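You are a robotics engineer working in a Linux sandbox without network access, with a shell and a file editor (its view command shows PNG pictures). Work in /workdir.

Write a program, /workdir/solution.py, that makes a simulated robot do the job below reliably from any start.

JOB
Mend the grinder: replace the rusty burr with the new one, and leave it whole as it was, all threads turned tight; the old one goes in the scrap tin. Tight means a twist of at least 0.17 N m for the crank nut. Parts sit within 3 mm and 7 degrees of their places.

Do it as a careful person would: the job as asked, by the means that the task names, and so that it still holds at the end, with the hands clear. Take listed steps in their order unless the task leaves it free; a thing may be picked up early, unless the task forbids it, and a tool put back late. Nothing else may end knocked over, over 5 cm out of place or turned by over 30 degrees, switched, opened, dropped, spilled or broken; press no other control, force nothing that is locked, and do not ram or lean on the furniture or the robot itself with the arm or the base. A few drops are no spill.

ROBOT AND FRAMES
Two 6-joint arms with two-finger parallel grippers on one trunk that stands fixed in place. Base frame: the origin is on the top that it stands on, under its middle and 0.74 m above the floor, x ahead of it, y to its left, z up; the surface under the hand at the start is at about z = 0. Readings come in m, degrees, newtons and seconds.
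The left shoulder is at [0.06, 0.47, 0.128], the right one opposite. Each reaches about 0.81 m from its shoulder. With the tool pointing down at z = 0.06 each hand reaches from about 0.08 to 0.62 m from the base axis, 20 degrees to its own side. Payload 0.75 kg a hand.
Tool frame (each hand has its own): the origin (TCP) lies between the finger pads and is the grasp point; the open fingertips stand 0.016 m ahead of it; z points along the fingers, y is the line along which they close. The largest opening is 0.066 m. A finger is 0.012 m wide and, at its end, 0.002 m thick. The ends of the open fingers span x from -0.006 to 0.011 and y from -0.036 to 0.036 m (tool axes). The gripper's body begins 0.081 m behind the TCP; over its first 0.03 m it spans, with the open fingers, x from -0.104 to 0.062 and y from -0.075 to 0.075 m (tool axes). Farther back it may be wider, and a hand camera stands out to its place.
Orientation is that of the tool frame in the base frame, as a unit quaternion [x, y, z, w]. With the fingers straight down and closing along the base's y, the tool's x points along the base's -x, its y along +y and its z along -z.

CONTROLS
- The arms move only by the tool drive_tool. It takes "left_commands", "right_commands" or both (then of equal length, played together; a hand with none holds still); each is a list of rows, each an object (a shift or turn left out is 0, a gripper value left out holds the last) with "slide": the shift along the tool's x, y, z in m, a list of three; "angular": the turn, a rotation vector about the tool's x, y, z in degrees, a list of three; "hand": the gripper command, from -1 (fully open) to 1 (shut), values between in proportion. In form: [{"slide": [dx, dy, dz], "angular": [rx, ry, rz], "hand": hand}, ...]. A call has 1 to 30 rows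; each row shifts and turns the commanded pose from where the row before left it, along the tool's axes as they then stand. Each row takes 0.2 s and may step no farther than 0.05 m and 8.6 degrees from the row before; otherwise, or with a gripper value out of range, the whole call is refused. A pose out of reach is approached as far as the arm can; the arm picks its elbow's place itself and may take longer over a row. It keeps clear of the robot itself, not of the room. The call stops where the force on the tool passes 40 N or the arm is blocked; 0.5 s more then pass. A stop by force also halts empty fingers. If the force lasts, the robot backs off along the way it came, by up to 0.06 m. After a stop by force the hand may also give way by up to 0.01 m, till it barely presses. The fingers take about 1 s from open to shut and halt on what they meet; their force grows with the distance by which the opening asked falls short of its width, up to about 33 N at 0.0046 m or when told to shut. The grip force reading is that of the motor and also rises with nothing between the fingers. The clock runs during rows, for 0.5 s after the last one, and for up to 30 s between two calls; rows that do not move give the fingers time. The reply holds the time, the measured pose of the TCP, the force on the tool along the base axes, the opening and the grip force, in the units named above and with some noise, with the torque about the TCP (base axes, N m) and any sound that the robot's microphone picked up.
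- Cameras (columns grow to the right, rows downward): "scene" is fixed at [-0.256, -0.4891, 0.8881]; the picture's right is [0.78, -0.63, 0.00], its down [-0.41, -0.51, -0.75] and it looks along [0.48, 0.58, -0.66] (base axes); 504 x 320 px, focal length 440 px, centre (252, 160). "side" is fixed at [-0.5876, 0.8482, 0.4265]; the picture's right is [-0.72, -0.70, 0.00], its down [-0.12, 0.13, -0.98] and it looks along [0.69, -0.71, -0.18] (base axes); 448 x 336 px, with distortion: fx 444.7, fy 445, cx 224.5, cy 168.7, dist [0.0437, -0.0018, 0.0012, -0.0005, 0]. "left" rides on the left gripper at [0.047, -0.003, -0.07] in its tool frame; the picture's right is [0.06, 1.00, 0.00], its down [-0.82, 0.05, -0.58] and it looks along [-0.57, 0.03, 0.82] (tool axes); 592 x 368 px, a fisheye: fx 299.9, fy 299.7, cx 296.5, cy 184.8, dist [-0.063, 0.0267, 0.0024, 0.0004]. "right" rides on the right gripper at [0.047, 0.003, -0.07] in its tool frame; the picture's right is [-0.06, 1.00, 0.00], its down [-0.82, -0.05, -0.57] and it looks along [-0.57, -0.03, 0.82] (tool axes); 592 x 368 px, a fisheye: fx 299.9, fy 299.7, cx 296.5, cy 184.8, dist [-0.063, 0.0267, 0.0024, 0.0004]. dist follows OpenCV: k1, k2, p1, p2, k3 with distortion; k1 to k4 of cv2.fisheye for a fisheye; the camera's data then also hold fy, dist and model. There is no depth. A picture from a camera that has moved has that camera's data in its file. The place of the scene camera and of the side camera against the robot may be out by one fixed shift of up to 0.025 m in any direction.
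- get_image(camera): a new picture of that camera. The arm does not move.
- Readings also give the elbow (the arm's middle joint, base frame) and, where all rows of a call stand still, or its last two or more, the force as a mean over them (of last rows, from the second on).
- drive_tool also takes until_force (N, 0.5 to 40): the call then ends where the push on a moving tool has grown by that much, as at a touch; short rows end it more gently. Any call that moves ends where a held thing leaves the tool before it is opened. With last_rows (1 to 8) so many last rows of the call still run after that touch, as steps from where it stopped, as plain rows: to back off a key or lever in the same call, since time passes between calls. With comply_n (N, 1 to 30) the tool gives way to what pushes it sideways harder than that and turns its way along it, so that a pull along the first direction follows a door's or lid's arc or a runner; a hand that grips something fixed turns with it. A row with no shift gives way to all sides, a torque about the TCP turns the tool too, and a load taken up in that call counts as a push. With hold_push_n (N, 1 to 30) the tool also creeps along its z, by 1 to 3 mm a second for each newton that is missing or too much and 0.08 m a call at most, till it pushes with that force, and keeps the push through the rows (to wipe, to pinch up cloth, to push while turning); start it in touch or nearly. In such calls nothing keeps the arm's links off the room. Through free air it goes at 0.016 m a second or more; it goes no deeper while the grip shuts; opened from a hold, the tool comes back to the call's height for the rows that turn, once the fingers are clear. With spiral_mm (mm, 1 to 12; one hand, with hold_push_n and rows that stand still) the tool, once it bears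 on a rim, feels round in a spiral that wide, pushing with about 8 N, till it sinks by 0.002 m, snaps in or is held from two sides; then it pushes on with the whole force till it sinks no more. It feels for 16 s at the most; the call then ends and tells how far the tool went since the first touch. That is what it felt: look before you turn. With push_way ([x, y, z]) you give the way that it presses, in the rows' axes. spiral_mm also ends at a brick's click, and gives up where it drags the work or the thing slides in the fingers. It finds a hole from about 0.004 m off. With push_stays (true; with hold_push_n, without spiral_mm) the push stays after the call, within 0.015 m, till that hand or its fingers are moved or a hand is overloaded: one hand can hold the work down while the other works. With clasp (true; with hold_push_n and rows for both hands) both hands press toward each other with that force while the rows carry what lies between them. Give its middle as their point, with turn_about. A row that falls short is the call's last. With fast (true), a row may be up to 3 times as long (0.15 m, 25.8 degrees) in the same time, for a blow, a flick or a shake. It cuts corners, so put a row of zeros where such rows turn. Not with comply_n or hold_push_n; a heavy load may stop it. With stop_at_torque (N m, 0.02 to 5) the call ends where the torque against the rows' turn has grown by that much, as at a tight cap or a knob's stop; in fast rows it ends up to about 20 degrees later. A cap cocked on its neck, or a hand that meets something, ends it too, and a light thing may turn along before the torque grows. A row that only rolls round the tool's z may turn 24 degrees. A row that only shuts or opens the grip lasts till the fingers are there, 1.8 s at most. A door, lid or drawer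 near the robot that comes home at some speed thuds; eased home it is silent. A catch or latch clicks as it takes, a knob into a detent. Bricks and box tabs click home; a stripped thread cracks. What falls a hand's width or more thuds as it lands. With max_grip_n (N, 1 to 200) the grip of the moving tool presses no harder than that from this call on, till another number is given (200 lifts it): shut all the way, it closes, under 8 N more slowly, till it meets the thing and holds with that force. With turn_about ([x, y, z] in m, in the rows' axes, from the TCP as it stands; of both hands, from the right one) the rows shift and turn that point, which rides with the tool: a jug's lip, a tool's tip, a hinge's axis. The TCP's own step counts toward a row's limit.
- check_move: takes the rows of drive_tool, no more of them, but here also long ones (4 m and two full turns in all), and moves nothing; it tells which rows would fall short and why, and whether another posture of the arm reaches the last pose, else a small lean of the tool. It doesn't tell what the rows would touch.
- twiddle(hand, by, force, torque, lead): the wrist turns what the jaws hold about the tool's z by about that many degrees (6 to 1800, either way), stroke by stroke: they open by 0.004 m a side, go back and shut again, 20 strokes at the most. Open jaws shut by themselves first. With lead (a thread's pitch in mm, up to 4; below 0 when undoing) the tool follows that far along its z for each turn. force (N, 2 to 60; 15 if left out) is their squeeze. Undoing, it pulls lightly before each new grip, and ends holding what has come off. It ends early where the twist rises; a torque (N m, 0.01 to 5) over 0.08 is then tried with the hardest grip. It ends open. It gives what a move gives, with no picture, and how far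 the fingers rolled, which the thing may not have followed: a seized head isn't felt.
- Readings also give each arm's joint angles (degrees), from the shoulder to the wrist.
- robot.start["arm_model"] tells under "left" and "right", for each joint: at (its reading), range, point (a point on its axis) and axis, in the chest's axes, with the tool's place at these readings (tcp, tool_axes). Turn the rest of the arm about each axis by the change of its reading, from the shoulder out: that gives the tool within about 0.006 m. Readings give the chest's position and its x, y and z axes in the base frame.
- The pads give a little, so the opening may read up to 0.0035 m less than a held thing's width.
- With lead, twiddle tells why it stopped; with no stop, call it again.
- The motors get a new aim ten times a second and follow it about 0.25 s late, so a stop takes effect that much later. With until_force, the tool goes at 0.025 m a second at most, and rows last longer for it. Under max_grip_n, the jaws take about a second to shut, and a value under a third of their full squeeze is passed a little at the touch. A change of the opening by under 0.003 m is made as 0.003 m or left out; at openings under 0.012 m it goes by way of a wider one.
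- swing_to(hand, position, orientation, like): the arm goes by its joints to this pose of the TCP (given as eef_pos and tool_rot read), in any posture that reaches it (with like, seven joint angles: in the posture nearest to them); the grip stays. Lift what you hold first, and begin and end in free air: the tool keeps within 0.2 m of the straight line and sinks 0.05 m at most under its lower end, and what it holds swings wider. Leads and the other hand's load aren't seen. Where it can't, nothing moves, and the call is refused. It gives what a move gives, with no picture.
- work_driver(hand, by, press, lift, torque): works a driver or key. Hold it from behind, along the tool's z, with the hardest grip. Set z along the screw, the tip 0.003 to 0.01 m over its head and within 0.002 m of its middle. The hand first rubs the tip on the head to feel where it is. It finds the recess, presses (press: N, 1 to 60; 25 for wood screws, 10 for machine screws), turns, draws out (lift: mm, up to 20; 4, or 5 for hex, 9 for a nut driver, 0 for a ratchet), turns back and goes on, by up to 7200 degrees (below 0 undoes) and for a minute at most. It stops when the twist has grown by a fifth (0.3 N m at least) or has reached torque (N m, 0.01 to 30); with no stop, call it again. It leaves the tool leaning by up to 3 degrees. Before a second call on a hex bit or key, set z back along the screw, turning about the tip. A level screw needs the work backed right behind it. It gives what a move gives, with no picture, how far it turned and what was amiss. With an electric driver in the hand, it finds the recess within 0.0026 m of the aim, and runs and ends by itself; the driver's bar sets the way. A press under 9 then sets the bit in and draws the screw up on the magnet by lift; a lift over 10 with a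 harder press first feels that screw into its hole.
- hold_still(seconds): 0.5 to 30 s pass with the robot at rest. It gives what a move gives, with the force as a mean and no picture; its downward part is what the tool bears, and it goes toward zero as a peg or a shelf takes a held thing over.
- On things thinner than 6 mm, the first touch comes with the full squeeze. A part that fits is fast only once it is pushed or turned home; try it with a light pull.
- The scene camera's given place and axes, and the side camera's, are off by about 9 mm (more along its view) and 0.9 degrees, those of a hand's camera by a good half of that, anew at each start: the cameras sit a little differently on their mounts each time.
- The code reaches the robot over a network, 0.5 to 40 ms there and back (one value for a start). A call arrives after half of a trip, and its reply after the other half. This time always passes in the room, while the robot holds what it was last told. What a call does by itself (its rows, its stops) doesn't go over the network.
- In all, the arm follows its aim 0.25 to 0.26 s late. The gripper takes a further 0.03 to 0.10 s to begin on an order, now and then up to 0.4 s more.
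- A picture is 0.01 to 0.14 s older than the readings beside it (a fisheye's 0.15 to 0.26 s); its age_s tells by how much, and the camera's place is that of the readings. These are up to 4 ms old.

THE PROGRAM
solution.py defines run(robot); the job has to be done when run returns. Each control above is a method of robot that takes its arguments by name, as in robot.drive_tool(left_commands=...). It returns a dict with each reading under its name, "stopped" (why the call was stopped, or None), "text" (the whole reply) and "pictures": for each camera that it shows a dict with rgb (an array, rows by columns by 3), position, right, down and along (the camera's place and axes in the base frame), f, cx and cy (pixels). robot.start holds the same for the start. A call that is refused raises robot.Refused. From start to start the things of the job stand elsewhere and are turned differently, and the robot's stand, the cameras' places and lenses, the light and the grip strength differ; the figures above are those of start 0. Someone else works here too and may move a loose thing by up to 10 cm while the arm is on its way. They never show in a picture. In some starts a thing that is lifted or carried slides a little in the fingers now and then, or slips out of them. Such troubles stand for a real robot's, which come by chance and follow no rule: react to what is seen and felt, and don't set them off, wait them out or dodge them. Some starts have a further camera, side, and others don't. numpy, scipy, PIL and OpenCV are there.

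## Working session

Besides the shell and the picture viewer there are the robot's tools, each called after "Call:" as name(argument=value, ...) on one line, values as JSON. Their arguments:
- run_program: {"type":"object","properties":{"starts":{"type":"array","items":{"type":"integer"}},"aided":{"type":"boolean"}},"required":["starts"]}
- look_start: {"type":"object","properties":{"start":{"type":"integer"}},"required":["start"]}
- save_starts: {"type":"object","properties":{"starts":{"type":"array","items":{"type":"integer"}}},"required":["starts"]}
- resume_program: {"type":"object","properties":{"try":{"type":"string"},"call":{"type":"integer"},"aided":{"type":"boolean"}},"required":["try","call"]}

Start 0 reads:
t: 0.0
left_eef_pos: [0.2693, 0.2306, 0.3585]
left_tool_rot: [0.001, 1.0, 0.006, -0.006]
left_wrist_force: [0.0, -0.5, -0.2]
left_ft_torque: [0.03, 0.03, 0.01]
left_gripper_width: 0.0661
left_gripper_force: 0.0
left_joint angles: [48.8, -1.7, 0.0, 66.4, 0.1, 116.4, 48.7]
left_elbow: [0.0929, 0.4322, 0.43]
right_eef_pos: [0.3004, -0.4697, 0.3239]
right_tool_rot: [-0.003, 1.0, -0.001, -0.009]
right_wrist_force: [-0.1, 0.0, 0.0]
right_ft_torque: [0.0, -0.04, 0.01]
right_gripper_width: 0.0661
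right_gripper_force: 0.2
right_joint angles: [0.1, -19.0, 0.0, 91.1, -0.1, 109.0, -0.3]
right_elbow: [0.018, -0.47, 0.4312]
chest position: [0.0, 0.0001, 0.128]
chest axes: [[1.0, 0.0, 0.0], [0.0, 1.0, 0.0], [0.0, 0.0, 1.0]]
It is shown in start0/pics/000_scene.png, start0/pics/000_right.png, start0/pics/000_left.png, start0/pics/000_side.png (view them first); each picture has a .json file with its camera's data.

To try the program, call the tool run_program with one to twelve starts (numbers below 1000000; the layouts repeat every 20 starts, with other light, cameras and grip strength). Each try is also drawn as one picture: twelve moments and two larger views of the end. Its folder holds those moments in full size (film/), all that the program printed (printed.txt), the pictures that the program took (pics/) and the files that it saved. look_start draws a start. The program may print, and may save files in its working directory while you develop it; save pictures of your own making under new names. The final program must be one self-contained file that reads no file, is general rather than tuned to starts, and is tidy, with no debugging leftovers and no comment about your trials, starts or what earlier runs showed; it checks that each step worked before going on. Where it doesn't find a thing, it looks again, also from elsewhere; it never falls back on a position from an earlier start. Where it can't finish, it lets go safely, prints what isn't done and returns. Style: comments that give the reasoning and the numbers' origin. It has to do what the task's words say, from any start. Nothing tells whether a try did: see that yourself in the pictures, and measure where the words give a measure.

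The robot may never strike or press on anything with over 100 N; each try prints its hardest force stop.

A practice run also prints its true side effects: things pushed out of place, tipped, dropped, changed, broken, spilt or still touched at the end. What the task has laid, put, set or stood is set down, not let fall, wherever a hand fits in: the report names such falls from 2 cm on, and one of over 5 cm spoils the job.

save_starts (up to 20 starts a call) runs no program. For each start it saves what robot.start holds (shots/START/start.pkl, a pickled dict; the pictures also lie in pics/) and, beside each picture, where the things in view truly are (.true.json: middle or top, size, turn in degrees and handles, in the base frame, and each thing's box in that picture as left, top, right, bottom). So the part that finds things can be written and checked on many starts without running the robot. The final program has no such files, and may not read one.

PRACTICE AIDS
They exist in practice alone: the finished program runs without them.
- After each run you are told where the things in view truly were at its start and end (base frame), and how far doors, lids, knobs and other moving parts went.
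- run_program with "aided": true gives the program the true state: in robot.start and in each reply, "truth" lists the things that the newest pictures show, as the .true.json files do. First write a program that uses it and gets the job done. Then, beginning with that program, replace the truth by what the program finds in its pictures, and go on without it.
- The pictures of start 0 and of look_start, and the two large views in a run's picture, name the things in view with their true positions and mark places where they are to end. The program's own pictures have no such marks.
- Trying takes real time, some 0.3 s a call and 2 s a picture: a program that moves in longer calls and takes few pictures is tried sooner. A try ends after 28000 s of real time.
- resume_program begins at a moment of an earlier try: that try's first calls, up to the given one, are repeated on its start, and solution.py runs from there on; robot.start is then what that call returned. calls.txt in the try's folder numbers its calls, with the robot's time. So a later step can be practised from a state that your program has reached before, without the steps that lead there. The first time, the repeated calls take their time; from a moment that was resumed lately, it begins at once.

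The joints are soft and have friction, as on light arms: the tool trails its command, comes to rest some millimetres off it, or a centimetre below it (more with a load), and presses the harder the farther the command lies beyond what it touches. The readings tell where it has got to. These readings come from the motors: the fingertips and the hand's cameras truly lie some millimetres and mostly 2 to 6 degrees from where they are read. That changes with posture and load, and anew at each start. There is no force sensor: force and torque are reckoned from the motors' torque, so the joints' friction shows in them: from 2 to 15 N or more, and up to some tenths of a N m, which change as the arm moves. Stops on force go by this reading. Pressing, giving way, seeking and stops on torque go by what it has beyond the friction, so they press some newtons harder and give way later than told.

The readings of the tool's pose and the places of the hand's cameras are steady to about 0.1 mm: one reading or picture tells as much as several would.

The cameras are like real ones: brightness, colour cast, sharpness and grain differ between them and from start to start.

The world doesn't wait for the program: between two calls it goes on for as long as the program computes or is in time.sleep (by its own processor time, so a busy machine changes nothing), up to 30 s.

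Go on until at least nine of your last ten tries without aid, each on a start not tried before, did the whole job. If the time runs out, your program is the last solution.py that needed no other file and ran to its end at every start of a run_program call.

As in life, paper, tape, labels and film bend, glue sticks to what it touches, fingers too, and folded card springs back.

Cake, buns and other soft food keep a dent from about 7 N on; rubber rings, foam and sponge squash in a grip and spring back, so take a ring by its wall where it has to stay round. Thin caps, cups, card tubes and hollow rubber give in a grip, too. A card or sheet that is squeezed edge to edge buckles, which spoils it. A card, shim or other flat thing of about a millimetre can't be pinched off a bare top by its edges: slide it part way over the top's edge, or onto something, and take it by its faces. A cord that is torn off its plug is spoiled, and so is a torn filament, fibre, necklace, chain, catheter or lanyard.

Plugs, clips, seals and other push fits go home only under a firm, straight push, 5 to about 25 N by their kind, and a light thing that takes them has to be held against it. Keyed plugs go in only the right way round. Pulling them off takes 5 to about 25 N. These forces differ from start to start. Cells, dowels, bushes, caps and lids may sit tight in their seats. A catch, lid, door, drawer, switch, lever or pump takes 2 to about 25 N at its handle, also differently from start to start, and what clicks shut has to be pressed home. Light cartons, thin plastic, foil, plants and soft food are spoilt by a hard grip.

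```bash
cd /workdir; ls -laR . | head -50; for f in start0/pics/*.json; do echo $f; cat $f; echo; done; nproc; free -g; python3 -V
```

```text
.:
total 16
drwxr-xr-x  4 agent agent 4096 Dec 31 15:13 .
drwxr-xr-x 22 root  root  4096 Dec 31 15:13 ..
drwxr-xr-x  2 agent agent 4096 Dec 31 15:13 pics
drwxr-xr-x  3 agent agent 4096 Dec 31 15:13 start0

./pics:
total 8
drwxr-xr-x 2 agent agent 4096 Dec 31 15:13 .
drwxr-xr-x 4 agent agent 4096 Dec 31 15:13 ..

./start0:
total 12
drwxr-xr-x 3 agent agent 4096 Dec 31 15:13 .
drwxr-xr-x 4 agent agent 4096 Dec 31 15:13 ..
drwxr-xr-x 2 agent agent 4096 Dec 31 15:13 pics

./start0/pics:
total 1032
drwxr-xr-x 2 agent agent   4096 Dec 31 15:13 .
drwxr-xr-x 3 agent agent   4096 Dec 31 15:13 ..
-rw-r--r-- 1 agent agent    272 Jan  1  1970 000_left.json
-rw-r--r-- 1 agent agent 285066 Jan  1  1970 000_left.png
-rw-r--r-- 1 agent agent    275 Jan  1  1970 000_right.json
-rw-r--r-- 1 agent agent 252285 Jan  1  1970 000_right.png
-rw-r--r-- 1 agent agent    198 Jan  1  1970 000_scene.json
-rw-r--r-- 1 agent agent 250848 Jan  1  1970 000_scene.png
-rw-r--r-- 1 agent agent    279 Jan  1  1970 000_side.json
-rw-r--r-- 1 agent agent 236173 Jan  1  1970 000_side.png
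start0/pics/000_left.json
{"position": [0.2224, 0.2267, 0.4291], "right": [-0.0557, 0.9984, 0.0128], "down": [0.8238, 0.0388, 0.5656], "along": [0.5642, 0.042, -0.8245], "f": 299.9, "cx": 296.5, "cy": 184.8, "fy": 299.7, "dist": [-0.063, 0.0267, 0.0024, 0.0004], "model": "fisheye", "age_s": 0.213}
start0/pics/000_right.json
{"position": [0.2541, -0.4672, 0.395], "right": [0.0555, 0.9984, -0.0032], "down": [0.8272, -0.0442, 0.5602], "along": [0.5592, -0.0339, -0.8283], "f": 299.9, "cx": 296.5, "cy": 184.8, "fy": 299.7, "dist": [-0.063, 0.0267, 0.0024, 0.0004], "model": "fisheye", "age_s": 0.231}
start0/pics/000_scene.json
{"position": [-0.256, -0.4891, 0.8881], "right": [0.7754, -0.6315, 0.0], "down": [-0.4149, -0.5094, -0.7539], "along": [0.4761, 0.5846, -0.657], "f": 439.6, "cx": 252.0, "cy": 160.0, "age_s": 0.056}
start0/pics/000_side.json
{"position": [-0.5876, 0.8482, 0.4265], "right": [-0.7168, -0.6973, 0.0], "down": [-0.1221, 0.1255, -0.9845], "along": [0.6865, -0.7057, -0.1751], "f": 444.7, "cx": 224.5, "cy": 168.7, "fy": 445.0, "dist": [0.0437, -0.0018, 0.0012, -0.0005, 0], "model": "radial", "age_s": 0.056}
2
               total        used        free      shared  buff/cache   available
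Mem:               3           0           3           0           0           3
Swap:              0           0           0
Python 3.13.15
```

View /workdir/start0/pics/000_scene.png

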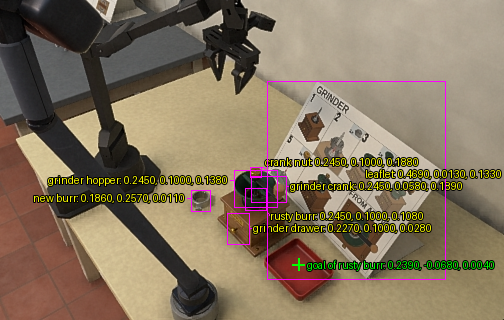

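View /workdir/start0/pics/000_right.png

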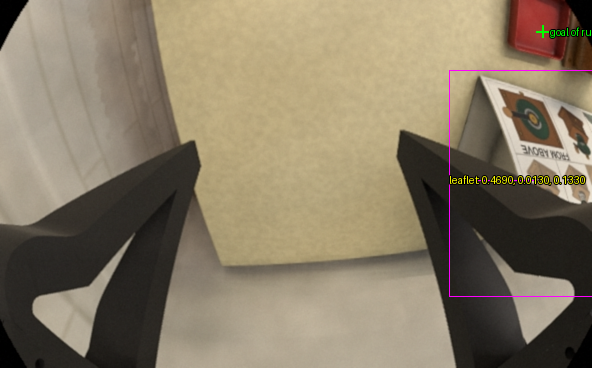

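View /workdir/start0/pics/000_left.png

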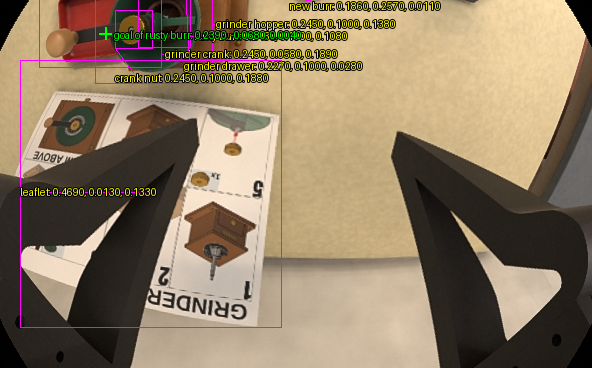

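View /workdir/start0/pics/000_side.png

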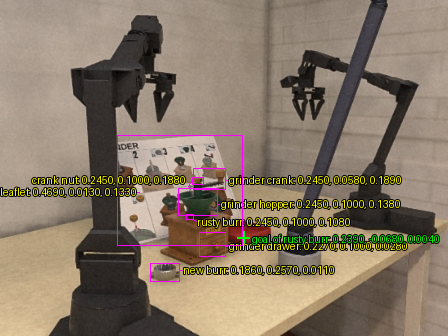

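Call:
save_starts(starts=[0,1,2,3,4,5,6,7,8,9,10,11,12,13,14,15,16,17,18,19])

```text
shots/0: start.pkl, pics/000_scene.true.json, pics/000_right.true.json, pics/000_left.true.json, pics/000_side.true.json
shots/1: start.pkl, pics/000_scene.true.json, pics/000_right.true.json, pics/000_left.true.json, pics/000_side.true.json
shots/2: start.pkl, pics/000_scene.true.json, pics/000_right.true.json, pics/000_left.true.json, pics/000_side.true.json
shots/3: start.pkl, pics/000_scene.true.json, pics/000_right.true.json, pics/000_left.true.json, pics/000_side.true.json
shots/4: start.pkl, pics/000_scene.true.json, pics/000_right.true.json, pics/000_left.true.json, pics/000_side.true.json
shots/5: start.pkl, pics/000_scene.true.json, pics/000_right.true.json, pics/000_left.true.json, pics/000_side.true.json
shots/6: start.pkl, pics/000_scene.true.json, pics/000_right.true.json, pics/000_left.true.json, pics/000_side.true.json
shots/7: start.pkl, pics/000_scene.true.json, pics/000_right.true.json, pics/000_left.true.json, pics/000_side.true.json
shots/8: start.pkl, pics/000_scene.true.json, pics/000_right.true.json, pics/000_left.true.json, pics/000_side.true.json
shots/9: start.pkl, pics/000_scene.true.json, pics/000_right.true.json, pics/000_left.true.json, pics/000_side.true.json
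shots/10: start.pkl, pics/000_scene.true.json, pics/000_right.true.json, pics/000_left.true.json, pics/000_side.true.json
shots/11: start.pkl, pics/000_scene.true.json, pics/000_right.true.json, pics/000_left.true.json, pics/000_side.true.json
shots/12: start.pkl, pics/000_scene.true.json, pics/000_right.true.json, pics/000_left.true.json, pics/000_side.true.json
shots/13: start.pkl, pics/000_scene.true.json, pics/000_right.true.json, pics/000_left.true.json, pics/000_side.true.json
shots/14: start.pkl, pics/000_scene.true.json, pics/000_right.true.json, pics/000_left.true.json, pics/000_side.true.json
shots/15: start.pkl, pics/000_scene.true.json, pics/000_right.true.json, pics/000_left.true.json, pics/000_side.true.json
shots/16: start.pkl, pics/000_scene.true.json, pics/000_right.true.json, pics/000_left.true.json, pics/000_side.true.json
shots/17: start.pkl, pics/000_scene.true.json, pics/000_right.true.json, pics/000_left.true.json, pics/000_side.true.json
shots/18: start.pkl, pics/000_scene.true.json, pics/000_right.true.json, pics/000_left.true.json, pics/000_side.true.json
shots/19: start.pkl, pics/000_scene.true.json, pics/000_right.true.json, pics/000_left.true.json, pics/000_side.true.json
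```

```bash
cd /workdir; ls -R shots/0; cat shots/0/pics/000_scene.true.json; echo; python3 -c "
import pickle
d=pickle.load(open('shots/0/start.pkl','rb'))
for k,v in d.items():
    if k=='pictures':
        for c,p in v.items(): print(c,{a:(b if a!='rgb' else b.shape) for a,b in p.items()})
    else: print(k,repr(v))
"; pip list 2>/dev/null
```

```text
shots/0:
pics
start.pkl

shots/0/pics:
000_left.json
000_left.png
000_left.true.json
000_right.json
000_right.png
000_right.true.json
000_scene.json
000_scene.png
000_scene.true.json
000_side.json
000_side.png
000_side.true.json
{"time_s": 0.0, "things": [{"name": "new burr", "centre": [0.186, 0.257, 0.011], "size": [0.064, 0.05, 0.022], "yaw": 46.0, "tilt": 0, "foot_top_z": [0.0, 0.022], "box": [191, 190, 210, 211]}, {"name": "grinder hopper", "centre": [0.245, 0.1, 0.138], "size": [0.101, 0.101, 0.062], "yaw": -90.0, "tilt": 0, "foot_top_z": [0.107, 0.169], "box": [234, 170, 277, 207]}, {"name": "grinder crank", "centre": [0.245, 0.058, 0.189], "size": [0.106, 0.026, 0.04], "yaw": -90.0, "tilt": 0, "foot_top_z": [0.169, 0.209], "box": [251, 176, 286, 202]}, {"name": "crank nut", "centre": [0.245, 0.1, 0.188], "size": [0.025, 0.025, 0.014], "yaw": -90.0, "tilt": 0, "foot_top_z": [0.181, 0.195], "box": [250, 167, 261, 177]}, {"name": "rusty burr", "centre": [0.245, 0.1, 0.108], "size": [0.064, 0.05, 0.022], "yaw": -90.0, "tilt": 0, "foot_top_z": [0.097, 0.119], "box": [245, 188, 266, 210]}, {"name": "scrap tin", "top": [0.239, -0.068, 0.004], "size": [0.124, 0.104], "yaw": 89.0}, {"name": "grinder drawer", "centre": [0.227, 0.1, 0.028], "handles": [[0.178, 0.1, 0.034]], "moves": "slides", "axis": [-1.0, 0.0, 0.0], "now": 0.0, "shut_open": [0.0, 0.065], "box": [227, 213, 249, 244]}, {"name": "leaflet", "centre": [0.469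, 0.013, 0.133], "size": [0.42, 0.193, 0.265], "yaw": -97.0, "tilt": 0, "foot_top_z": [0.0, 0.265], "box": [267, 81, 445, 279]}]}
stopped None
text 't: 0.0\nleft_eef_pos: [0.2693, 0.2306, 0.3585]\nleft_tool_rot: [0.001, 1.0, 0.006, -0.006]\nleft_wrist_force: [0.0, -0.5, -0.2]\nleft_ft_torque: [0.03, 0.03, 0.01]\nleft_gripper_width: 0.0661\nleft_gripper_force: 0.0\nleft_joint angles: [48.8, -1.7, 0.0, 66.4, 0.1, 116.4, 48.7]\nleft_elbow: [0.0929, 0.4322, 0.43]\nright_eef_pos: [0.3004, -0.4697, 0.3239]\nright_tool_rot: [-0.003, 1.0, -0.001, -0.009]\nright_wrist_force: [-0.1, 0.0, 0.0]\nright_ft_torque: [0.0, -0.04, 0.01]\nright_gripper_width: 0.0661\nright_gripper_force: 0.2\nright_joint angles: [0.1, -19.0, 0.0, 91.1, -0.1, 109.0, -0.3]\nright_elbow: [0.018, -0.47, 0.4312]\nchest position: [0.0, 0.0001, 0.128]\nchest axes: [[1.0, 0.0, 0.0], [0.0, 1.0, 0.0], [0.0, 0.0, 1.0]]'
t 0.0
left_eef_pos [0.2693, 0.2306, 0.3585]
left_tool_rot [0.001, 1.0, 0.006, -0.006]
left_wrist_force [0.0, -0.5, -0.2]
left_ft_torque [0.03, 0.03, 0.01]
left_gripper_width 0.0661
left_gripper_force 0.0
left_joint angles [48.8, -1.7, 0.0, 66.4, 0.1, 116.4, 48.7]
left_elbow [0.0929, 0.4322, 0.43]
right_eef_pos [0.3004, -0.4697, 0.3239]
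right_tool_rot [-0.003, 1.0, -0.001, -0.009]
right_wrist_force [-0.1, 0.0, 0.0]
right_ft_torque [0.0, -0.04, 0.01]
right_gripper_width 0.0661
right_gripper_force 0.2
right_joint angles [0.1, -19.0, 0.0, 91.1, -0.1, 109.0, -0.3]
right_elbow [0.018, -0.47, 0.4312]
chest position [0.0, 0.0001, 0.128]
chest axes [[1.0, 0.0, 0.0], [0.0, 1.0, 0.0], [0.0, 0.0, 1.0]]
scene {'position': array([-0.256 , -0.4891,  0.8881]), 'right': array([ 0.7754, -0.6315,  0.    ]), 'down': array([-0.4149, -0.5094, -0.7539]), 'along': array([ 0.4761,  0.5846, -0.657 ]), 'f': 439.6, 'cx': 252.0, 'cy': 160.0, 'age_s': 0.056, 'rgb': (320, 504, 3)}
right {'position': array([ 0.2541, -0.4672,  0.395 ]), 'right': array([ 0.0555,  0.9984, -0.0032]), 'down': array([ 0.8272, -0.0442,  0.5602]), 'along': array([ 0.5592, -0.0339, -0.8283]), 'f': 299.9, 'cx': 296.5, 'cy': 184.8, 'fy': 299.7, 'dist': array([-0.063 ,  0.0267,  0.0024,  0.0004]), 'model': 'fisheye', 'age_s': 0.231, 'rgb': (368, 592, 3)}
left {'position': array([0.2224, 0.2267, 0.4291]), 'right': array([-0.0557,  0.9984,  0.0128]), 'down': array([0.8238, 0.0388, 0.5656]), 'along': array([ 0.5642,  0.042 , -0.8245]), 'f': 299.9, 'cx': 296.5, 'cy': 184.8, 'fy': 299.7, 'dist': array([-0.063 ,  0.0267,  0.0024,  0.0004]), 'model': 'fisheye', 'age_s': 0.213, 'rgb': (368, 592, 3)}
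side {'position': array([-0.5876,  0.8482,  0.4265]), 'right': array([-0.7168, -0.6973,  0.    ]), 'down': array([-0.1221,  0.1255, -0.9845]), 'along': array([ 0.6865, -0.7057, -0.1751]), 'f': 444.7, 'cx': 224.5, 'cy': 168.7, 'fy': 445.0, 'dist': array([ 0.0437, -0.0018,  0.0012, -0.0005,  0.    ]), 'model': 'radial', 'age_s': 0.056, 'rgb': (336, 448, 3)}
arm_model {'left': {'at': [48.8, -1.73, 0.01, 66.35, 0.07, 116.41, 48.65], 'range': [[-175.0, 175.0], [-104.0, 70.0], [0.0, 0.0], [2.0, 178.0], [-175.0, 175.0], [-105.0, 126.0], [-175.0, 175.0]], 'point': [[0.06, 0.47, -0.048], [0.06, 0.47, 0.0], [0.06, 0.47, 0.0], [0.0932, 0.432, 0.3017], [0.2123, 0.2961, 0.3874], [0.2718, 0.2281, 0.4303], [0.2705, 0.2295, 0.3256]], 'axis': [[0.0, 0.0, -1.0], [0.7524, 0.6587, 0.0], [0.0, 0.0, 0.0], [0.7524, 0.6587, 0.0], [-0.5952, 0.6797, -0.4286], [0.7527, 0.6584, -0.0011], [0.0126, -0.0128, 0.9998]], 'slides': [False, False, False, False, False, False, False], 'tcp': [0.2693, 0.2307, 0.2306], 'tool_axes': [[-0.9999, 0.0021, 0.0119], [0.0023, 0.9999, 0.0128], [-0.0118, 0.0128, -0.9998]]}, 'right': {'at': [0.15, -19.03, 0.0, 91.05, -0.09, 109.04, -0.25], 'range': [[-175.0, 175.0], [-104.0, 70.0], [0.0, 0.0], [2.0, 178.0], [-175.0, 175.0], [-105.0, 126.0], [-175.0, 175.0]], 'point': [[0.06, -0.47, -0.048], [0.06, -0.47, 0.0], [0.06, -0.47, 0.0], [0.0185, -0.4701, 0.3031], [0.2087, -0.4696, 0.3648], [0.3038, -0.4694, 0.3956], [0.3019, -0.4695, 0.2909]], 'axis': [[0.0, 0.0, 1.0], [-0.0025, 1.0, 0.0], [0.0, 0.0, 0.0], [-0.0025, 1.0, 0.0], [0.9512, 0.0024, 0.3086], [-0.0021, 1.0, -0.0014], [-0.0186, -0.0015, -0.9998]], 'slides': [False, False, False, False, False, False, False], 'tcp': [0.3002, -0.4697, 0.1959], 'tool_axes': [[-0.9998, -0.0056, 0.0178], [-0.0057, 1.0, -0.0014], [-0.0178, -0.0015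, -0.9998]]}}
```

```bash
cd /workdir; python3 - <<'E'
import json,glob,pickle
import numpy, scipy, cv2, PIL
print(numpy.__version__, scipy.__version__, cv2.__version__, PIL.__version__)
for s in range(20):
    T={}
    for f in glob.glob(f'shots/{s}/pics/*.true.json'):
        for t in json.load(open(f))['things']: T[t['name']]=t
    d=pickle.load(open(f'shots/{s}/start.pkl','rb'))
    print('==',s,list(d['pictures']),d['left_eef_pos'],d['right_eef_pos'], d['chest position'], d['pictures']['scene']['position'])
    for n,t in sorted(T.items()):
        print('   ',n,t.get('centre',t.get('top')),t.get('size'),t.get('yaw'),t.get('axis'),t.get('foot_top_z'))
E
python3 -c "import torch" ; python3 -c "import matplotlib"; python3 -c "import sklearn"; python3 -c "import numba"; which gcc g++ cc; python3 -c "import mujoco"
```

```text
2.3.5 1.16.1 4.12.0 12.3.0
== 0 ['scene', 'right', 'left', 'side'] [0.2693, 0.2306, 0.3585] [0.3004, -0.4697, 0.3239] [0.0, 0.0001, 0.128] [-0.256  -0.4891  0.8881]
    crank nut [0.245, 0.1, 0.188] [0.025, 0.025, 0.014] -90.0 None [0.181, 0.195]
    grinder crank [0.245, 0.058, 0.189] [0.106, 0.026, 0.04] -90.0 None [0.169, 0.209]
    grinder drawer [0.227, 0.1, 0.028] None None [-1.0, 0.0, 0.0] None
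    grinder hopper [0.245, 0.1, 0.138] [0.101, 0.101, 0.062] -90.0 None [0.107, 0.169]
    leaflet [0.469, 0.013, 0.133] [0.42, 0.193, 0.265] -97.0 None [0.0, 0.265]
    new burr [0.186, 0.257, 0.011] [0.064, 0.05, 0.022] 46.0 None [0.0, 0.022]
    rusty burr [0.245, 0.1, 0.108] [0.064, 0.05, 0.022] -90.0 None [0.097, 0.119]
    scrap tin [0.239, -0.068, 0.004] [0.124, 0.104] 89.0 None None
== 1 ['scene', 'right', 'left', 'side'] [0.2846, 0.2113, 0.3584] [0.3004, -0.4694, 0.324] [0.0, 0.0001, 0.128] [-0.3152  0.4897  0.7302]
    crank nut [0.245, 0.1, 0.188] [0.025, 0.025, 0.014] -90.0 None [0.181, 0.195]
    grinder crank [0.245, 0.058, 0.189] [0.106, 0.026, 0.04] -90.0 None [0.169, 0.209]
    grinder drawer [0.227, 0.1, 0.028] None None [-1.0, 0.0, 0.0] None
    grinder hopper [0.245, 0.1, 0.138] [0.101, 0.101, 0.062] -90.0 None [0.107, 0.169]
    leaflet [0.522, 0.113, 0.133] [0.42, 0.193, 0.265] -80.0 None [0.0, 0.265]
    new burr [0.094, 0.205, 0.011] [0.064, 0.05, 0.022] 87.0 None [0.0, 0.022]
    rusty burr [0.245, 0.1, 0.108] [0.064, 0.05, 0.022] -90.0 None [0.097, 0.119]
    scrap tin [0.185, -0.201, 0.013] [0.13, 0.11, 0.025] -82.0 None [0.0, 0.025]
== 2 ['scene', 'right', 'left', 'side'] [0.3007, 0.471, 0.3535] [0.2571, -0.1317, 0.3577] [-0.0001, -0.0002, 0.1282] [-0.1302  0.5838  0.9314]
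    crank nut [0.195, 0.0, 0.188] [0.025, 0.025, 0.014] -90.0 None [0.181, 0.195]
    grinder crank [0.195, -0.042, 0.189] [0.106, 0.026, 0.04] -90.0 None [0.169, 0.209]
    grinder drawer [0.177, 0.0, 0.028] None None [-1.0, 0.0, 0.0] None
    grinder hopper [0.195, 0.0, 0.138] [0.101, 0.101, 0.062] -90.0 None [0.107, 0.169]
    leaflet [0.536, -0.053, 0.133] [0.42, 0.193, 0.265] -96.0 None [0.0, 0.265]
    new burr [0.257, 0.276, 0.011] [0.064, 0.05, 0.022] 43.0 None [0.0, 0.022]
    rusty burr [0.195, 0.0, 0.108] [0.064, 0.05, 0.022] -90.0 None [0.097, 0.119]
    scrap tin [0.273, -0.288, 0.013] [0.13, 0.11, 0.025] -51.0 None [0.0, 0.025]
== 3 ['scene', 'right', 'left', 'side'] [0.301, 0.4688, 0.3527] [0.2536, -0.14, 0.3575] [-0.0001, -0.0, 0.128] [-0.2359 -0.395   0.907 ]
    crank nut [0.195, 0.1, 0.188] [0.025, 0.025, 0.014] -90.0 None [0.181, 0.195]
    grinder crank [0.195, 0.058, 0.189] [0.106, 0.026, 0.04] -90.0 None [0.169, 0.209]
    grinder drawer [0.177, 0.1, 0.028] None None [-1.0, 0.0, 0.0] None
    grinder hopper [0.195, 0.1, 0.138] [0.101, 0.101, 0.062] -90.0 None [0.107, 0.169]
    leaflet [0.402, -0.009, 0.133] [0.42, 0.193, 0.265] -91.0 None [0.0, 0.265]
    new burr [0.124, -0.052, 0.011] [0.064, 0.05, 0.022] -66.0 None [0.0, 0.022]
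    rusty burr [0.195, 0.1, 0.108] [0.064, 0.05, 0.022] -90.0 None [0.097, 0.119]
    scrap tin [0.121, -0.204, 0.013] [0.13, 0.11, 0.025] -119.0 None [0.0, 0.025]
== 4 ['scene', 'right', 'left', 'side'] [0.3004, 0.4693, 0.3527] [0.3036, -0.1825, 0.358] [-0.0, 0.0001, 0.128] [-0.2492 -0.4791  0.7987]
    crank nut [0.245, 0.0, 0.188] [0.025, 0.025, 0.014] -90.0 None [0.181, 0.195]
    grinder crank [0.245, -0.042, 0.189] [0.106, 0.026, 0.04] -90.0 None [0.169, 0.209]
    grinder drawer [0.227, 0.0, 0.028] None None [-1.0, 0.0, 0.0] None
    grinder hopper [0.245, 0.0, 0.138] [0.101, 0.101, 0.062] -90.0 None [0.107, 0.169]
    leaflet [0.551, 0.066, 0.133] [0.42, 0.193, 0.265] -92.0 None [0.0, 0.265]
    new burr [0.196, 0.165, 0.011] [0.064, 0.05, 0.022] -137.0 None [0.0, 0.022]
    rusty burr [0.245, 0.0, 0.108] [0.064, 0.05, 0.022] -90.0 None [0.097, 0.119]
    scrap tin [0.132, -0.24, 0.013] [0.13, 0.11, 0.025] -128.0 None [0.0, 0.025]
== 5 ['scene', 'right', 'left', 'side'] [0.2998, 0.4688, 0.3237] [0.3002, -0.4703, 0.3245] [0.0001, 0.0001, 0.1282] [-0.2451 -0.5297  0.725 ]
    crank nut [0.295, 0.05, 0.188] [0.025, 0.025, 0.014] -90.0 None [0.181, 0.195]
    grinder crank [0.295, 0.008, 0.189] [0.106, 0.026, 0.04] -90.0 None [0.169, 0.209]
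    grinder hopper [0.295, 0.05, 0.138] [0.101, 0.101, 0.062] -90.0 None [0.107, 0.169]
    new burr [0.359, 0.216, 0.011] [0.064, 0.05, 0.022] 31.0 None [0.0, 0.022]
    rusty burr [0.295, 0.05, 0.108] [0.064, 0.05, 0.022] -90.0 None [0.097, 0.119]
    scrap tin [0.41, -0.21, 0.013] [0.13, 0.11, 0.025] -73.0 None [0.0, 0.025]
== 6 ['scene', 'right', 'left', 'side'] [0.3129, 0.2787, 0.3586] [0.3002, -0.4706, 0.324] [0.0, -0.0, 0.1278] [-0.3379 -0.6969  1.2189]
    crank nut [0.195, 0.05, 0.188] [0.025, 0.025, 0.014] -90.0 None [0.181, 0.195]
    grinder crank [0.195, 0.008, 0.189] [0.106, 0.026, 0.04] -90.0 None [0.169, 0.209]
    grinder drawer [0.177, 0.05, 0.028] None None [-1.0, 0.0, 0.0] None
    grinder hopper [0.195, 0.05, 0.138] [0.101, 0.101, 0.062] -90.0 None [0.107, 0.169]
    leaflet [0.435, 0.114, 0.133] [0.42, 0.193, 0.265] -94.0 None [0.0, 0.265]
    new burr [0.165, 0.362, 0.011] [0.064, 0.05, 0.022] -178.0 None [0.0, 0.022]
    rusty burr [0.195, 0.05, 0.108] [0.064, 0.05, 0.022] -90.0 None [0.097, 0.119]
    scrap tin [0.136, -0.172, 0.004] [0.124, 0.104] -53.0 None None
== 7 ['scene', 'right', 'left', 'side'] [0.3011, 0.4694, 0.3525] [0.3128, -0.279, 0.3585] [0.0002, -0.0001, 0.1281] [0.0315 0.6424 0.9402]
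    crank nut [0.245, -0.05, 0.188] [0.025, 0.025, 0.014] -90.0 None [0.181, 0.195]
    grinder crank [0.245, -0.092, 0.189] [0.106, 0.026, 0.04] -90.0 None [0.169, 0.209]
    grinder drawer [0.227, -0.05, 0.028] None None [-1.0, 0.0, 0.0] None
    grinder hopper [0.245, -0.05, 0.138] [0.101, 0.101, 0.062] -90.0 None [0.107, 0.169]
    new burr [0.385, 0.011, 0.011] [0.064, 0.05, 0.022] -174.0 None [0.0, 0.022]
    rusty burr [0.245, -0.05, 0.108] [0.064, 0.05, 0.022] -90.0 None [0.097, 0.119]
    scrap tin [0.388, -0.254, 0.013] [0.13, 0.11, 0.025] -89.0 None [0.0, 0.025]
== 8 ['scene', 'right', 'left', 'side'] [0.2841, 0.2131, 0.3588] [0.3004, -0.4704, 0.3246] [0.0, 0.0001, 0.1281] [-0.3754  0.4189  0.708 ]
    crank nut [0.295, 0.1, 0.188] [0.025, 0.025, 0.014] -90.0 None [0.181, 0.195]
    grinder crank [0.295, 0.058, 0.189] [0.106, 0.026, 0.04] -90.0 None [0.169, 0.209]
    grinder drawer [0.277, 0.1, 0.028] None None [-1.0, 0.0, 0.0] None
    grinder hopper [0.295, 0.1, 0.138] [0.101, 0.101, 0.062] -90.0 None [0.107, 0.169]
    leaflet [0.516, 0.11, 0.133] [0.42, 0.193, 0.265] -88.0 None [0.0, 0.265]
    new burr [0.279, 0.257, 0.011] [0.064, 0.05, 0.022] 103.0 None [0.0, 0.022]
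    rusty burr [0.295, 0.1, 0.108] [0.064, 0.05, 0.022] -90.0 None [0.097, 0.119]
    scrap tin [0.186, -0.209, 0.013] [0.13, 0.11, 0.025] -67.0 None [0.0, 0.025]
== 9 ['scene', 'right', 'left', 'side'] [0.2629, 0.1233, 0.3578] [0.3006, -0.4703, 0.3239] [-0.0, 0.0, 0.1281] [-0.2714  0.2809  0.8463]
    crank nut [0.245, 0.0, 0.188] [0.025, 0.025, 0.014] -90.0 None [0.181, 0.195]
    grinder crank [0.245, -0.042, 0.189] [0.106, 0.026, 0.04] -90.0 None [0.169, 0.209]
    grinder drawer [0.227, 0.0, 0.028] None None [-1.0, 0.0, 0.0] None
    grinder hopper [0.245, 0.0, 0.138] [0.101, 0.101, 0.062] -90.0 None [0.107, 0.169]
    leaflet [0.551, 0.001, 0.133] [0.42, 0.193, 0.265] -75.0 None [0.0, 0.265]
    new burr [0.225, 0.262, 0.011] [0.064, 0.05, 0.022] 99.0 None [0.0, 0.022]
    rusty burr [0.245, 0.0, 0.108] [0.064, 0.05, 0.022] -90.0 None [0.097, 0.119]
    scrap tin [0.32, -0.222, 0.013] [0.13, 0.11, 0.025] -79.0 None [0.0, 0.025]
== 10 ['scene', 'right', 'left', 'side'] [0.3008, 0.4693, 0.3522] [0.2654, -0.1159, 0.3577] [-0.0001, 0.0001, 0.128] [-0.012   0.601   0.9392]
    crank nut [0.245, 0.0, 0.188] [0.025, 0.025, 0.014] -90.0 None [0.181, 0.195]
    grinder crank [0.245, -0.042, 0.189] [0.106, 0.026, 0.04] -90.0 None [0.169, 0.209]
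    grinder drawer [0.227, 0.0, 0.028] None None [-1.0, 0.0, 0.0] None
    grinder hopper [0.245, 0.0, 0.138] [0.101, 0.101, 0.062] -90.0 None [0.107, 0.169]
    new burr [0.238, 0.152, 0.011] [0.064, 0.05, 0.022] -138.0 None [0.0, 0.022]
    rusty burr [0.245, 0.0, 0.108] [0.064, 0.05, 0.022] -90.0 None [0.097, 0.119]
    scrap tin [0.344, -0.18, 0.013] [0.13, 0.11, 0.025] -114.0 None [0.0, 0.025]
== 11 ['scene', 'right', 'left', 'side'] [0.2613, 0.1264, 0.358] [0.3005, -0.4697, 0.3242] [-0.0, -0.0001, 0.128] [-0.209   0.7354  1.1492]
    crank nut [0.295, 0.05, 0.188] [0.025, 0.025, 0.014] -90.0 None [0.181, 0.195]
    grinder crank [0.295, 0.008, 0.189] [0.106, 0.026, 0.04] -90.0 None [0.169, 0.209]
    grinder drawer [0.277, 0.05, 0.028] None None [-1.0, 0.0, 0.0] None
    grinder hopper [0.295, 0.05, 0.138] [0.101, 0.101, 0.062] -90.0 None [0.107, 0.169]
    leaflet [0.532, 0.181, 0.133] [0.42, 0.193, 0.265] -99.0 None [0.0, 0.265]
    new burr [0.219, 0.198, 0.011] [0.064, 0.05, 0.022] -88.0 None [0.0, 0.022]
    rusty burr [0.295, 0.05, 0.108] [0.064, 0.05, 0.022] -90.0 None [0.097, 0.119]
    scrap tin [0.404, -0.145, 0.004] [0.124, 0.104] -123.0 None None
== 12 ['scene', 'right', 'left', 'side'] [0.3008, 0.4692, 0.3509] [0.2663, -0.1135, 0.3575] [0.0001, -0.0002, 0.1279] [-0.189  -0.3653  0.8384]
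    crank nut [0.295, 0.0, 0.188] [0.025, 0.025, 0.014] -90.0 None [0.181, 0.195]
    grinder crank [0.295, -0.042, 0.189] [0.106, 0.026, 0.04] -90.0 None [0.169, 0.209]
    grinder drawer [0.277, 0.0, 0.028] None None [-1.0, 0.0, 0.0] None
    grinder hopper [0.295, 0.0, 0.138] [0.101, 0.101, 0.062] -90.0 None [0.107, 0.169]
    new burr [0.205, 0.163, 0.011] [0.064, 0.05, 0.022] -80.0 None [0.0, 0.022]
    rusty burr [0.295, 0.0, 0.108] [0.064, 0.05, 0.022] -90.0 None [0.097, 0.119]
    scrap tin [0.24, -0.174, 0.013] [0.13, 0.11, 0.025] -77.0 None [0.0, 0.025]
== 13 ['scene', 'right', 'left', 'side'] [0.3, 0.4692, 0.3497] [0.2511, -0.1438, 0.3578] [-0.0001, -0.0001, 0.1278] [0.0362 0.5842 0.9687]
    crank nut [0.245, 0.0, 0.188] [0.025, 0.025, 0.014] -90.0 None [0.181, 0.195]
    grinder crank [0.245, -0.042, 0.189] [0.106, 0.026, 0.04] -90.0 None [0.169, 0.209]
    grinder drawer [0.227, 0.0, 0.028] None None [-1.0, 0.0, 0.0] None
    grinder hopper [0.245, 0.0, 0.138] [0.101, 0.101, 0.062] -90.0 None [0.107, 0.169]
    leaflet [0.587, -0.075, 0.133] [0.42, 0.193, 0.265] -93.0 None [0.0, 0.265]
    new burr [0.354, 0.114, 0.011] [0.064, 0.05, 0.022] 16.0 None [0.0, 0.022]
    rusty burr [0.245, 0.0, 0.108] [0.064, 0.05, 0.022] -90.0 None [0.097, 0.119]
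    scrap tin [0.298, -0.256, 0.013] [0.13, 0.11, 0.025] -54.0 None [0.0, 0.025]
== 14 ['scene', 'right', 'left', 'side'] [0.2522, 0.144, 0.3583] [0.3004, -0.4698, 0.324] [0.0002, -0.0002, 0.128] [-0.1325  0.4851  0.7692]
    crank nut [0.295, 0.05, 0.188] [0.025, 0.025, 0.014] -90.0 None [0.181, 0.195]
    grinder crank [0.295, 0.008, 0.189] [0.106, 0.026, 0.04] -90.0 None [0.169, 0.209]
    grinder drawer [0.277, 0.05, 0.028] None None [-1.0, 0.0, 0.0] None
    grinder hopper [0.295, 0.05, 0.138] [0.101, 0.101, 0.062] -90.0 None [0.107, 0.169]
    new burr [0.19, 0.18, 0.011] [0.064, 0.05, 0.022] -51.0 None [0.0, 0.022]
    rusty burr [0.295, 0.05, 0.108] [0.064, 0.05, 0.022] -90.0 None [0.097, 0.119]
    scrap tin [0.23, -0.226, 0.013] [0.13, 0.11, 0.025] -70.0 None [0.0, 0.025]
== 15 ['scene', 'right', 'left', 'side'] [0.2998, 0.4709, 0.3238] [0.3003, -0.4702, 0.324] [-0.0, -0.0, 0.1281] [ 0.0477 -0.5254  0.9357]
    crank nut [0.295, 0.05, 0.188] [0.025, 0.025, 0.014] -90.0 None [0.181, 0.195]
    grinder crank [0.295, 0.008, 0.189] [0.106, 0.026, 0.04] -90.0 None [0.169, 0.209]
    grinder hopper [0.295, 0.05, 0.138] [0.101, 0.101, 0.062] -90.0 None [0.107, 0.169]
    new burr [0.309, 0.208, 0.011] [0.064, 0.05, 0.022] -171.0 None [0.0, 0.022]
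    rusty burr [0.295, 0.05, 0.108] [0.064, 0.05, 0.022] -90.0 None [0.097, 0.119]
    scrap tin [0.288, -0.215, 0.013] [0.13, 0.11, 0.025] -114.0 None [0.0, 0.025]
== 16 ['scene', 'right', 'left', 'side'] [0.3006, 0.1884, 0.3578] [0.3002, -0.4703, 0.3242] [0.0, -0.0001, 0.1279] [0.1922 0.7203 0.7282]
    crank nut [0.295, 0.05, 0.188] [0.025, 0.025, 0.014] -90.0 None [0.181, 0.195]
    grinder crank [0.295, 0.008, 0.189] [0.106, 0.026, 0.04] -90.0 None [0.169, 0.209]
    grinder drawer [0.277, 0.05, 0.028] None None [-1.0, 0.0, 0.0] None
    grinder hopper [0.295, 0.05, 0.138] [0.101, 0.101, 0.062] -90.0 None [0.107, 0.169]
    leaflet [0.532, 0.006, 0.133] [0.42, 0.193, 0.265] -109.0 None [0.0, 0.265]
    new burr [0.063, 0.24, 0.011] [0.064, 0.05, 0.022] -167.0 None [0.0, 0.022]
    rusty burr [0.295, 0.05, 0.108] [0.064, 0.05, 0.022] -90.0 None [0.097, 0.119]
    scrap tin [0.238, -0.222, 0.013] [0.13, 0.11, 0.025] -111.0 None [0.0, 0.025]
== 17 ['scene', 'right', 'left', 'side'] [0.3008, 0.4698, 0.3527] [0.2741, -0.2244, 0.3586] [-0.0002, -0.0001, 0.1279] [-0.2123 -0.4653  0.7728]
    crank nut [0.295, -0.05, 0.188] [0.025, 0.025, 0.014] -90.0 None [0.181, 0.195]
    grinder crank [0.295, -0.092, 0.189] [0.106, 0.026, 0.04] -90.0 None [0.169, 0.209]
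    grinder drawer [0.277, -0.05, 0.028] None None [-1.0, 0.0, 0.0] None
    grinder hopper [0.295, -0.05, 0.138] [0.101, 0.101, 0.062] -90.0 None [0.107, 0.169]
    new burr [0.239, 0.185, 0.011] [0.064, 0.05, 0.022] -93.0 None [0.0, 0.022]
    rusty burr [0.295, -0.05, 0.108] [0.064, 0.05, 0.022] -90.0 None [0.097, 0.119]
    scrap tin [0.252, -0.255, 0.013] [0.13, 0.11, 0.025] -81.0 None [0.0, 0.025]
== 18 ['scene', 'right', 'left', 'side'] [0.2887, 0.3033, 0.3592] [0.3003, -0.4694, 0.3242] [0.0001, 0.0002, 0.128] [-0.0778  0.55    0.9185]
    crank nut [0.295, 0.15, 0.188] [0.025, 0.025, 0.014] -90.0 None [0.181, 0.195]
    grinder crank [0.295, 0.108, 0.189] [0.106, 0.026, 0.04] -90.0 None [0.169, 0.209]
    grinder drawer [0.277, 0.15, 0.028] None None [-1.0, 0.0, 0.0] None
    grinder hopper [0.295, 0.15, 0.138] [0.101, 0.101, 0.062] -90.0 None [0.107, 0.169]
    leaflet [0.509, 0.141, 0.133] [0.42, 0.193, 0.265] -102.0 None [0.0, 0.265]
    new burr [0.099, 0.261, 0.011] [0.064, 0.05, 0.022] -103.0 None [0.0, 0.022]
    rusty burr [0.295, 0.15, 0.108] [0.064, 0.05, 0.022] -90.0 None [0.097, 0.119]
    scrap tin [0.347, -0.196, 0.013] [0.13, 0.11, 0.025] -122.0 None [0.0, 0.025]
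== 19 ['scene', 'right', 'left', 'side'] [0.3004, 0.4693, 0.3522] [0.2625, -0.1224, 0.3575] [-0.0001, -0.0, 0.128] [-0.2656  0.5573  0.792 ]
    crank nut [0.245, 0.0, 0.188] [0.025, 0.025, 0.014] -90.0 None [0.181, 0.195]
    grinder crank [0.245, -0.042, 0.189] [0.106, 0.026, 0.04] -90.0 None [0.169, 0.209]
    grinder drawer [0.227, 0.0, 0.028] None None [-1.0, 0.0, 0.0] None
    grinder hopper [0.245, 0.0, 0.138] [0.101, 0.101, 0.062] -90.0 None [0.107, 0.169]
    leaflet [0.551, 0.006, 0.133] [0.42, 0.193, 0.265] -72.0 None [0.0, 0.265]
    new burr [0.339, 0.164, 0.011] [0.064, 0.05, 0.022] 141.0 None [0.0, 0.022]
    rusty burr [0.245, 0.0, 0.108] [0.064, 0.05, 0.022] -90.0 None [0.097, 0.119]
    scrap tin [0.262, -0.284, 0.013] [0.13, 0.11, 0.025] -72.0 None [0.0, 0.025]Traceback (most recent call last):
  File "<string>", line 1, in <module>
    import torch
ModuleNotFoundError: No module named 'torch'
Traceback (most recent call last):
  File "<string>", line 1, in <module>
    import matplotlib
ModuleNotFoundError: No module named 'matplotlib'
Traceback (most recent call last):
  File "<string>", line 1, in <module>
    import sklearn
ModuleNotFoundError: No module named 'sklearn'
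Traceback (most recent call last):
  File "<string>", line 1, in <module>
    import numba
ModuleNotFoundError: No module named 'numba'
which: no gcc in (/usr/local/sbin:/usr/local/bin:/usr/sbin:/usr/bin:/sbin:/bin)
which: no g++ in (/usr/local/sbin:/usr/local/bin:/usr/sbin:/usr/bin:/sbin:/bin)
which: no cc in (/usr/local/sbin:/usr/local/bin:/usr/sbin:/usr/bin:/sbin:/bin)
```

```bash
cd /workdir; mkdir -p v; python3 - <<'E'
import pickle, numpy as np, cv2
for cam in ['scene','side','left','right']:
  for half in (0,1):
    ims=[]
    for s in range(half*10,half*10+10):
        d=pickle.load(open(f'shots/{s}/start.pkl','rb'))
        im=d['pictures'][cam]['rgb'][:,:,::-1].copy()
        c=np.zeros((400,620,3),np.uint8); h,w=im.shape[:2]; 
        if h>400 or w>620: print(s,cam,im.shape); im=im[:400,:620]; h,w=im.shape[:2]
        c[:h,:w]=im
        cv2.putText(c,str(s),(5,25),0,0.8,(0,255,255),2)
        ims.append(c)
    ims+= [np.zeros_like(ims[0])]*2
    M=np.vstack([np.hstack(ims[i*3:i*3+3]) for i in range(4)])
    cv2.imwrite(f'v/all_{cam}{half}.png',M)
for s in range(20):
    d=pickle.load(open(f'shots/{s}/start.pkl','rb'))
    print(s,[(c,p['rgb'].shape,p['f'],p.get('model')) for c,p in d['pictures'].items()])
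E
```

```text
0 [('scene', (320, 504, 3), 439.6, None), ('right', (368, 592, 3), 299.9, 'fisheye'), ('left', (368, 592, 3), 299.9, 'fisheye'), ('side', (336, 448, 3), 444.7, 'radial')]
1 [('scene', (320, 504, 3), 378.0, None), ('right', (368, 592, 3), 299.9, 'fisheye'), ('left', (368, 592, 3), 299.9, 'fisheye'), ('side', (336, 448, 3), 362.5, 'radial')]
2 [('scene', (320, 504, 3), 439.6, None), ('right', (368, 592, 3), 299.9, 'fisheye'), ('left', (368, 592, 3), 299.9, 'fisheye'), ('side', (336, 448, 3), 406.6, 'radial')]
3 [('scene', (320, 504, 3), 347.6, None), ('right', (368, 592, 3), 299.9, 'fisheye'), ('left', (368, 592, 3), 299.9, 'fisheye'), ('side', (336, 448, 3), 444.7, 'radial')]
4 [('scene', (320, 504, 3), 348.8, None), ('right', (368, 592, 3), 299.9, 'fisheye'), ('left', (368, 592, 3), 299.9, 'fisheye'), ('side', (336, 448, 3), 444.7, 'radial')]
5 [('scene', (320, 504, 3), 439.6, None), ('right', (368, 592, 3), 299.9, 'fisheye'), ('left', (368, 592, 3), 299.9, 'fisheye'), ('side', (336, 448, 3), 438.5, 'radial')]
6 [('scene', (320, 504, 3), 439.6, None), ('right', (368, 592, 3), 299.9, 'fisheye'), ('left', (368, 592, 3), 299.9, 'fisheye'), ('side', (336, 448, 3), 347.7, 'radial')]
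7 [('scene', (320, 504, 3), 417.1, None), ('right', (368, 592, 3), 299.9, 'fisheye'), ('left', (368, 592, 3), 299.9, 'fisheye'), ('side', (336, 448, 3), 345.7, 'radial')]
8 [('scene', (320, 504, 3), 429.9, None), ('right', (368, 592, 3), 299.9, 'fisheye'), ('left', (368, 592, 3), 299.9, 'fisheye'), ('side', (336, 448, 3), 358.7, 'radial')]
9 [('scene', (320, 504, 3), 423.9, None), ('right', (368, 592, 3), 299.9, 'fisheye'), ('left', (368, 592, 3), 299.9, 'fisheye'), ('side', (336, 448, 3), 444.7, 'radial')]
10 [('scene', (320, 504, 3), 439.6, None), ('right', (368, 592, 3), 299.9, 'fisheye'), ('left', (368, 592, 3), 299.9, 'fisheye'), ('side', (336, 448, 3), 400.3, 'radial')]
11 [('scene', (320, 504, 3), 439.6, None), ('right', (368, 592, 3), 299.9, 'fisheye'), ('left', (368, 592, 3), 299.9, 'fisheye'), ('side', (336, 448, 3), 407.1, 'radial')]
12 [('scene', (320, 504, 3), 380.5, None), ('right', (368, 592, 3), 299.9, 'fisheye'), ('left', (368, 592, 3), 299.9, 'fisheye'), ('side', (336, 448, 3), 444.7, 'radial')]
13 [('scene', (320, 504, 3), 420.2, None), ('right', (368, 592, 3), 299.9, 'fisheye'), ('left', (368, 592, 3), 299.9, 'fisheye'), ('side', (336, 448, 3), 444.7, 'radial')]
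14 [('scene', (320, 504, 3), 371.1, None), ('right', (368, 592, 3), 299.9, 'fisheye'), ('left', (368, 592, 3), 299.9, 'fisheye'), ('side', (336, 448, 3), 314.6, 'radial')]
15 [('scene', (320, 504, 3), 413.2, None), ('right', (368, 592, 3), 299.9, 'fisheye'), ('left', (368, 592, 3), 299.9, 'fisheye'), ('side', (336, 448, 3), 444.7, 'radial')]
16 [('scene', (320, 504, 3), 410.8, None), ('right', (368, 592, 3), 299.9, 'fisheye'), ('left', (368, 592, 3), 299.9, 'fisheye'), ('side', (336, 448, 3), 342.4, 'radial')]
17 [('scene', (320, 504, 3), 373.5, None), ('right', (368, 592, 3), 299.9, 'fisheye'), ('left', (368, 592, 3), 299.9, 'fisheye'), ('side', (336, 448, 3), 444.7, 'radial')]
18 [('scene', (320, 504, 3), 350.3, None), ('right', (368, 592, 3), 299.9, 'fisheye'), ('left', (368, 592, 3), 299.9, 'fisheye'), ('side', (336, 448, 3), 354.6, 'radial')]
19 [('scene', (320, 504, 3), 429.9, None), ('right', (368, 592, 3), 299.9, 'fisheye'), ('left', (368, 592, 3), 299.9, 'fisheye'), ('side', (336, 448, 3), 444.7, 'radial')]
```

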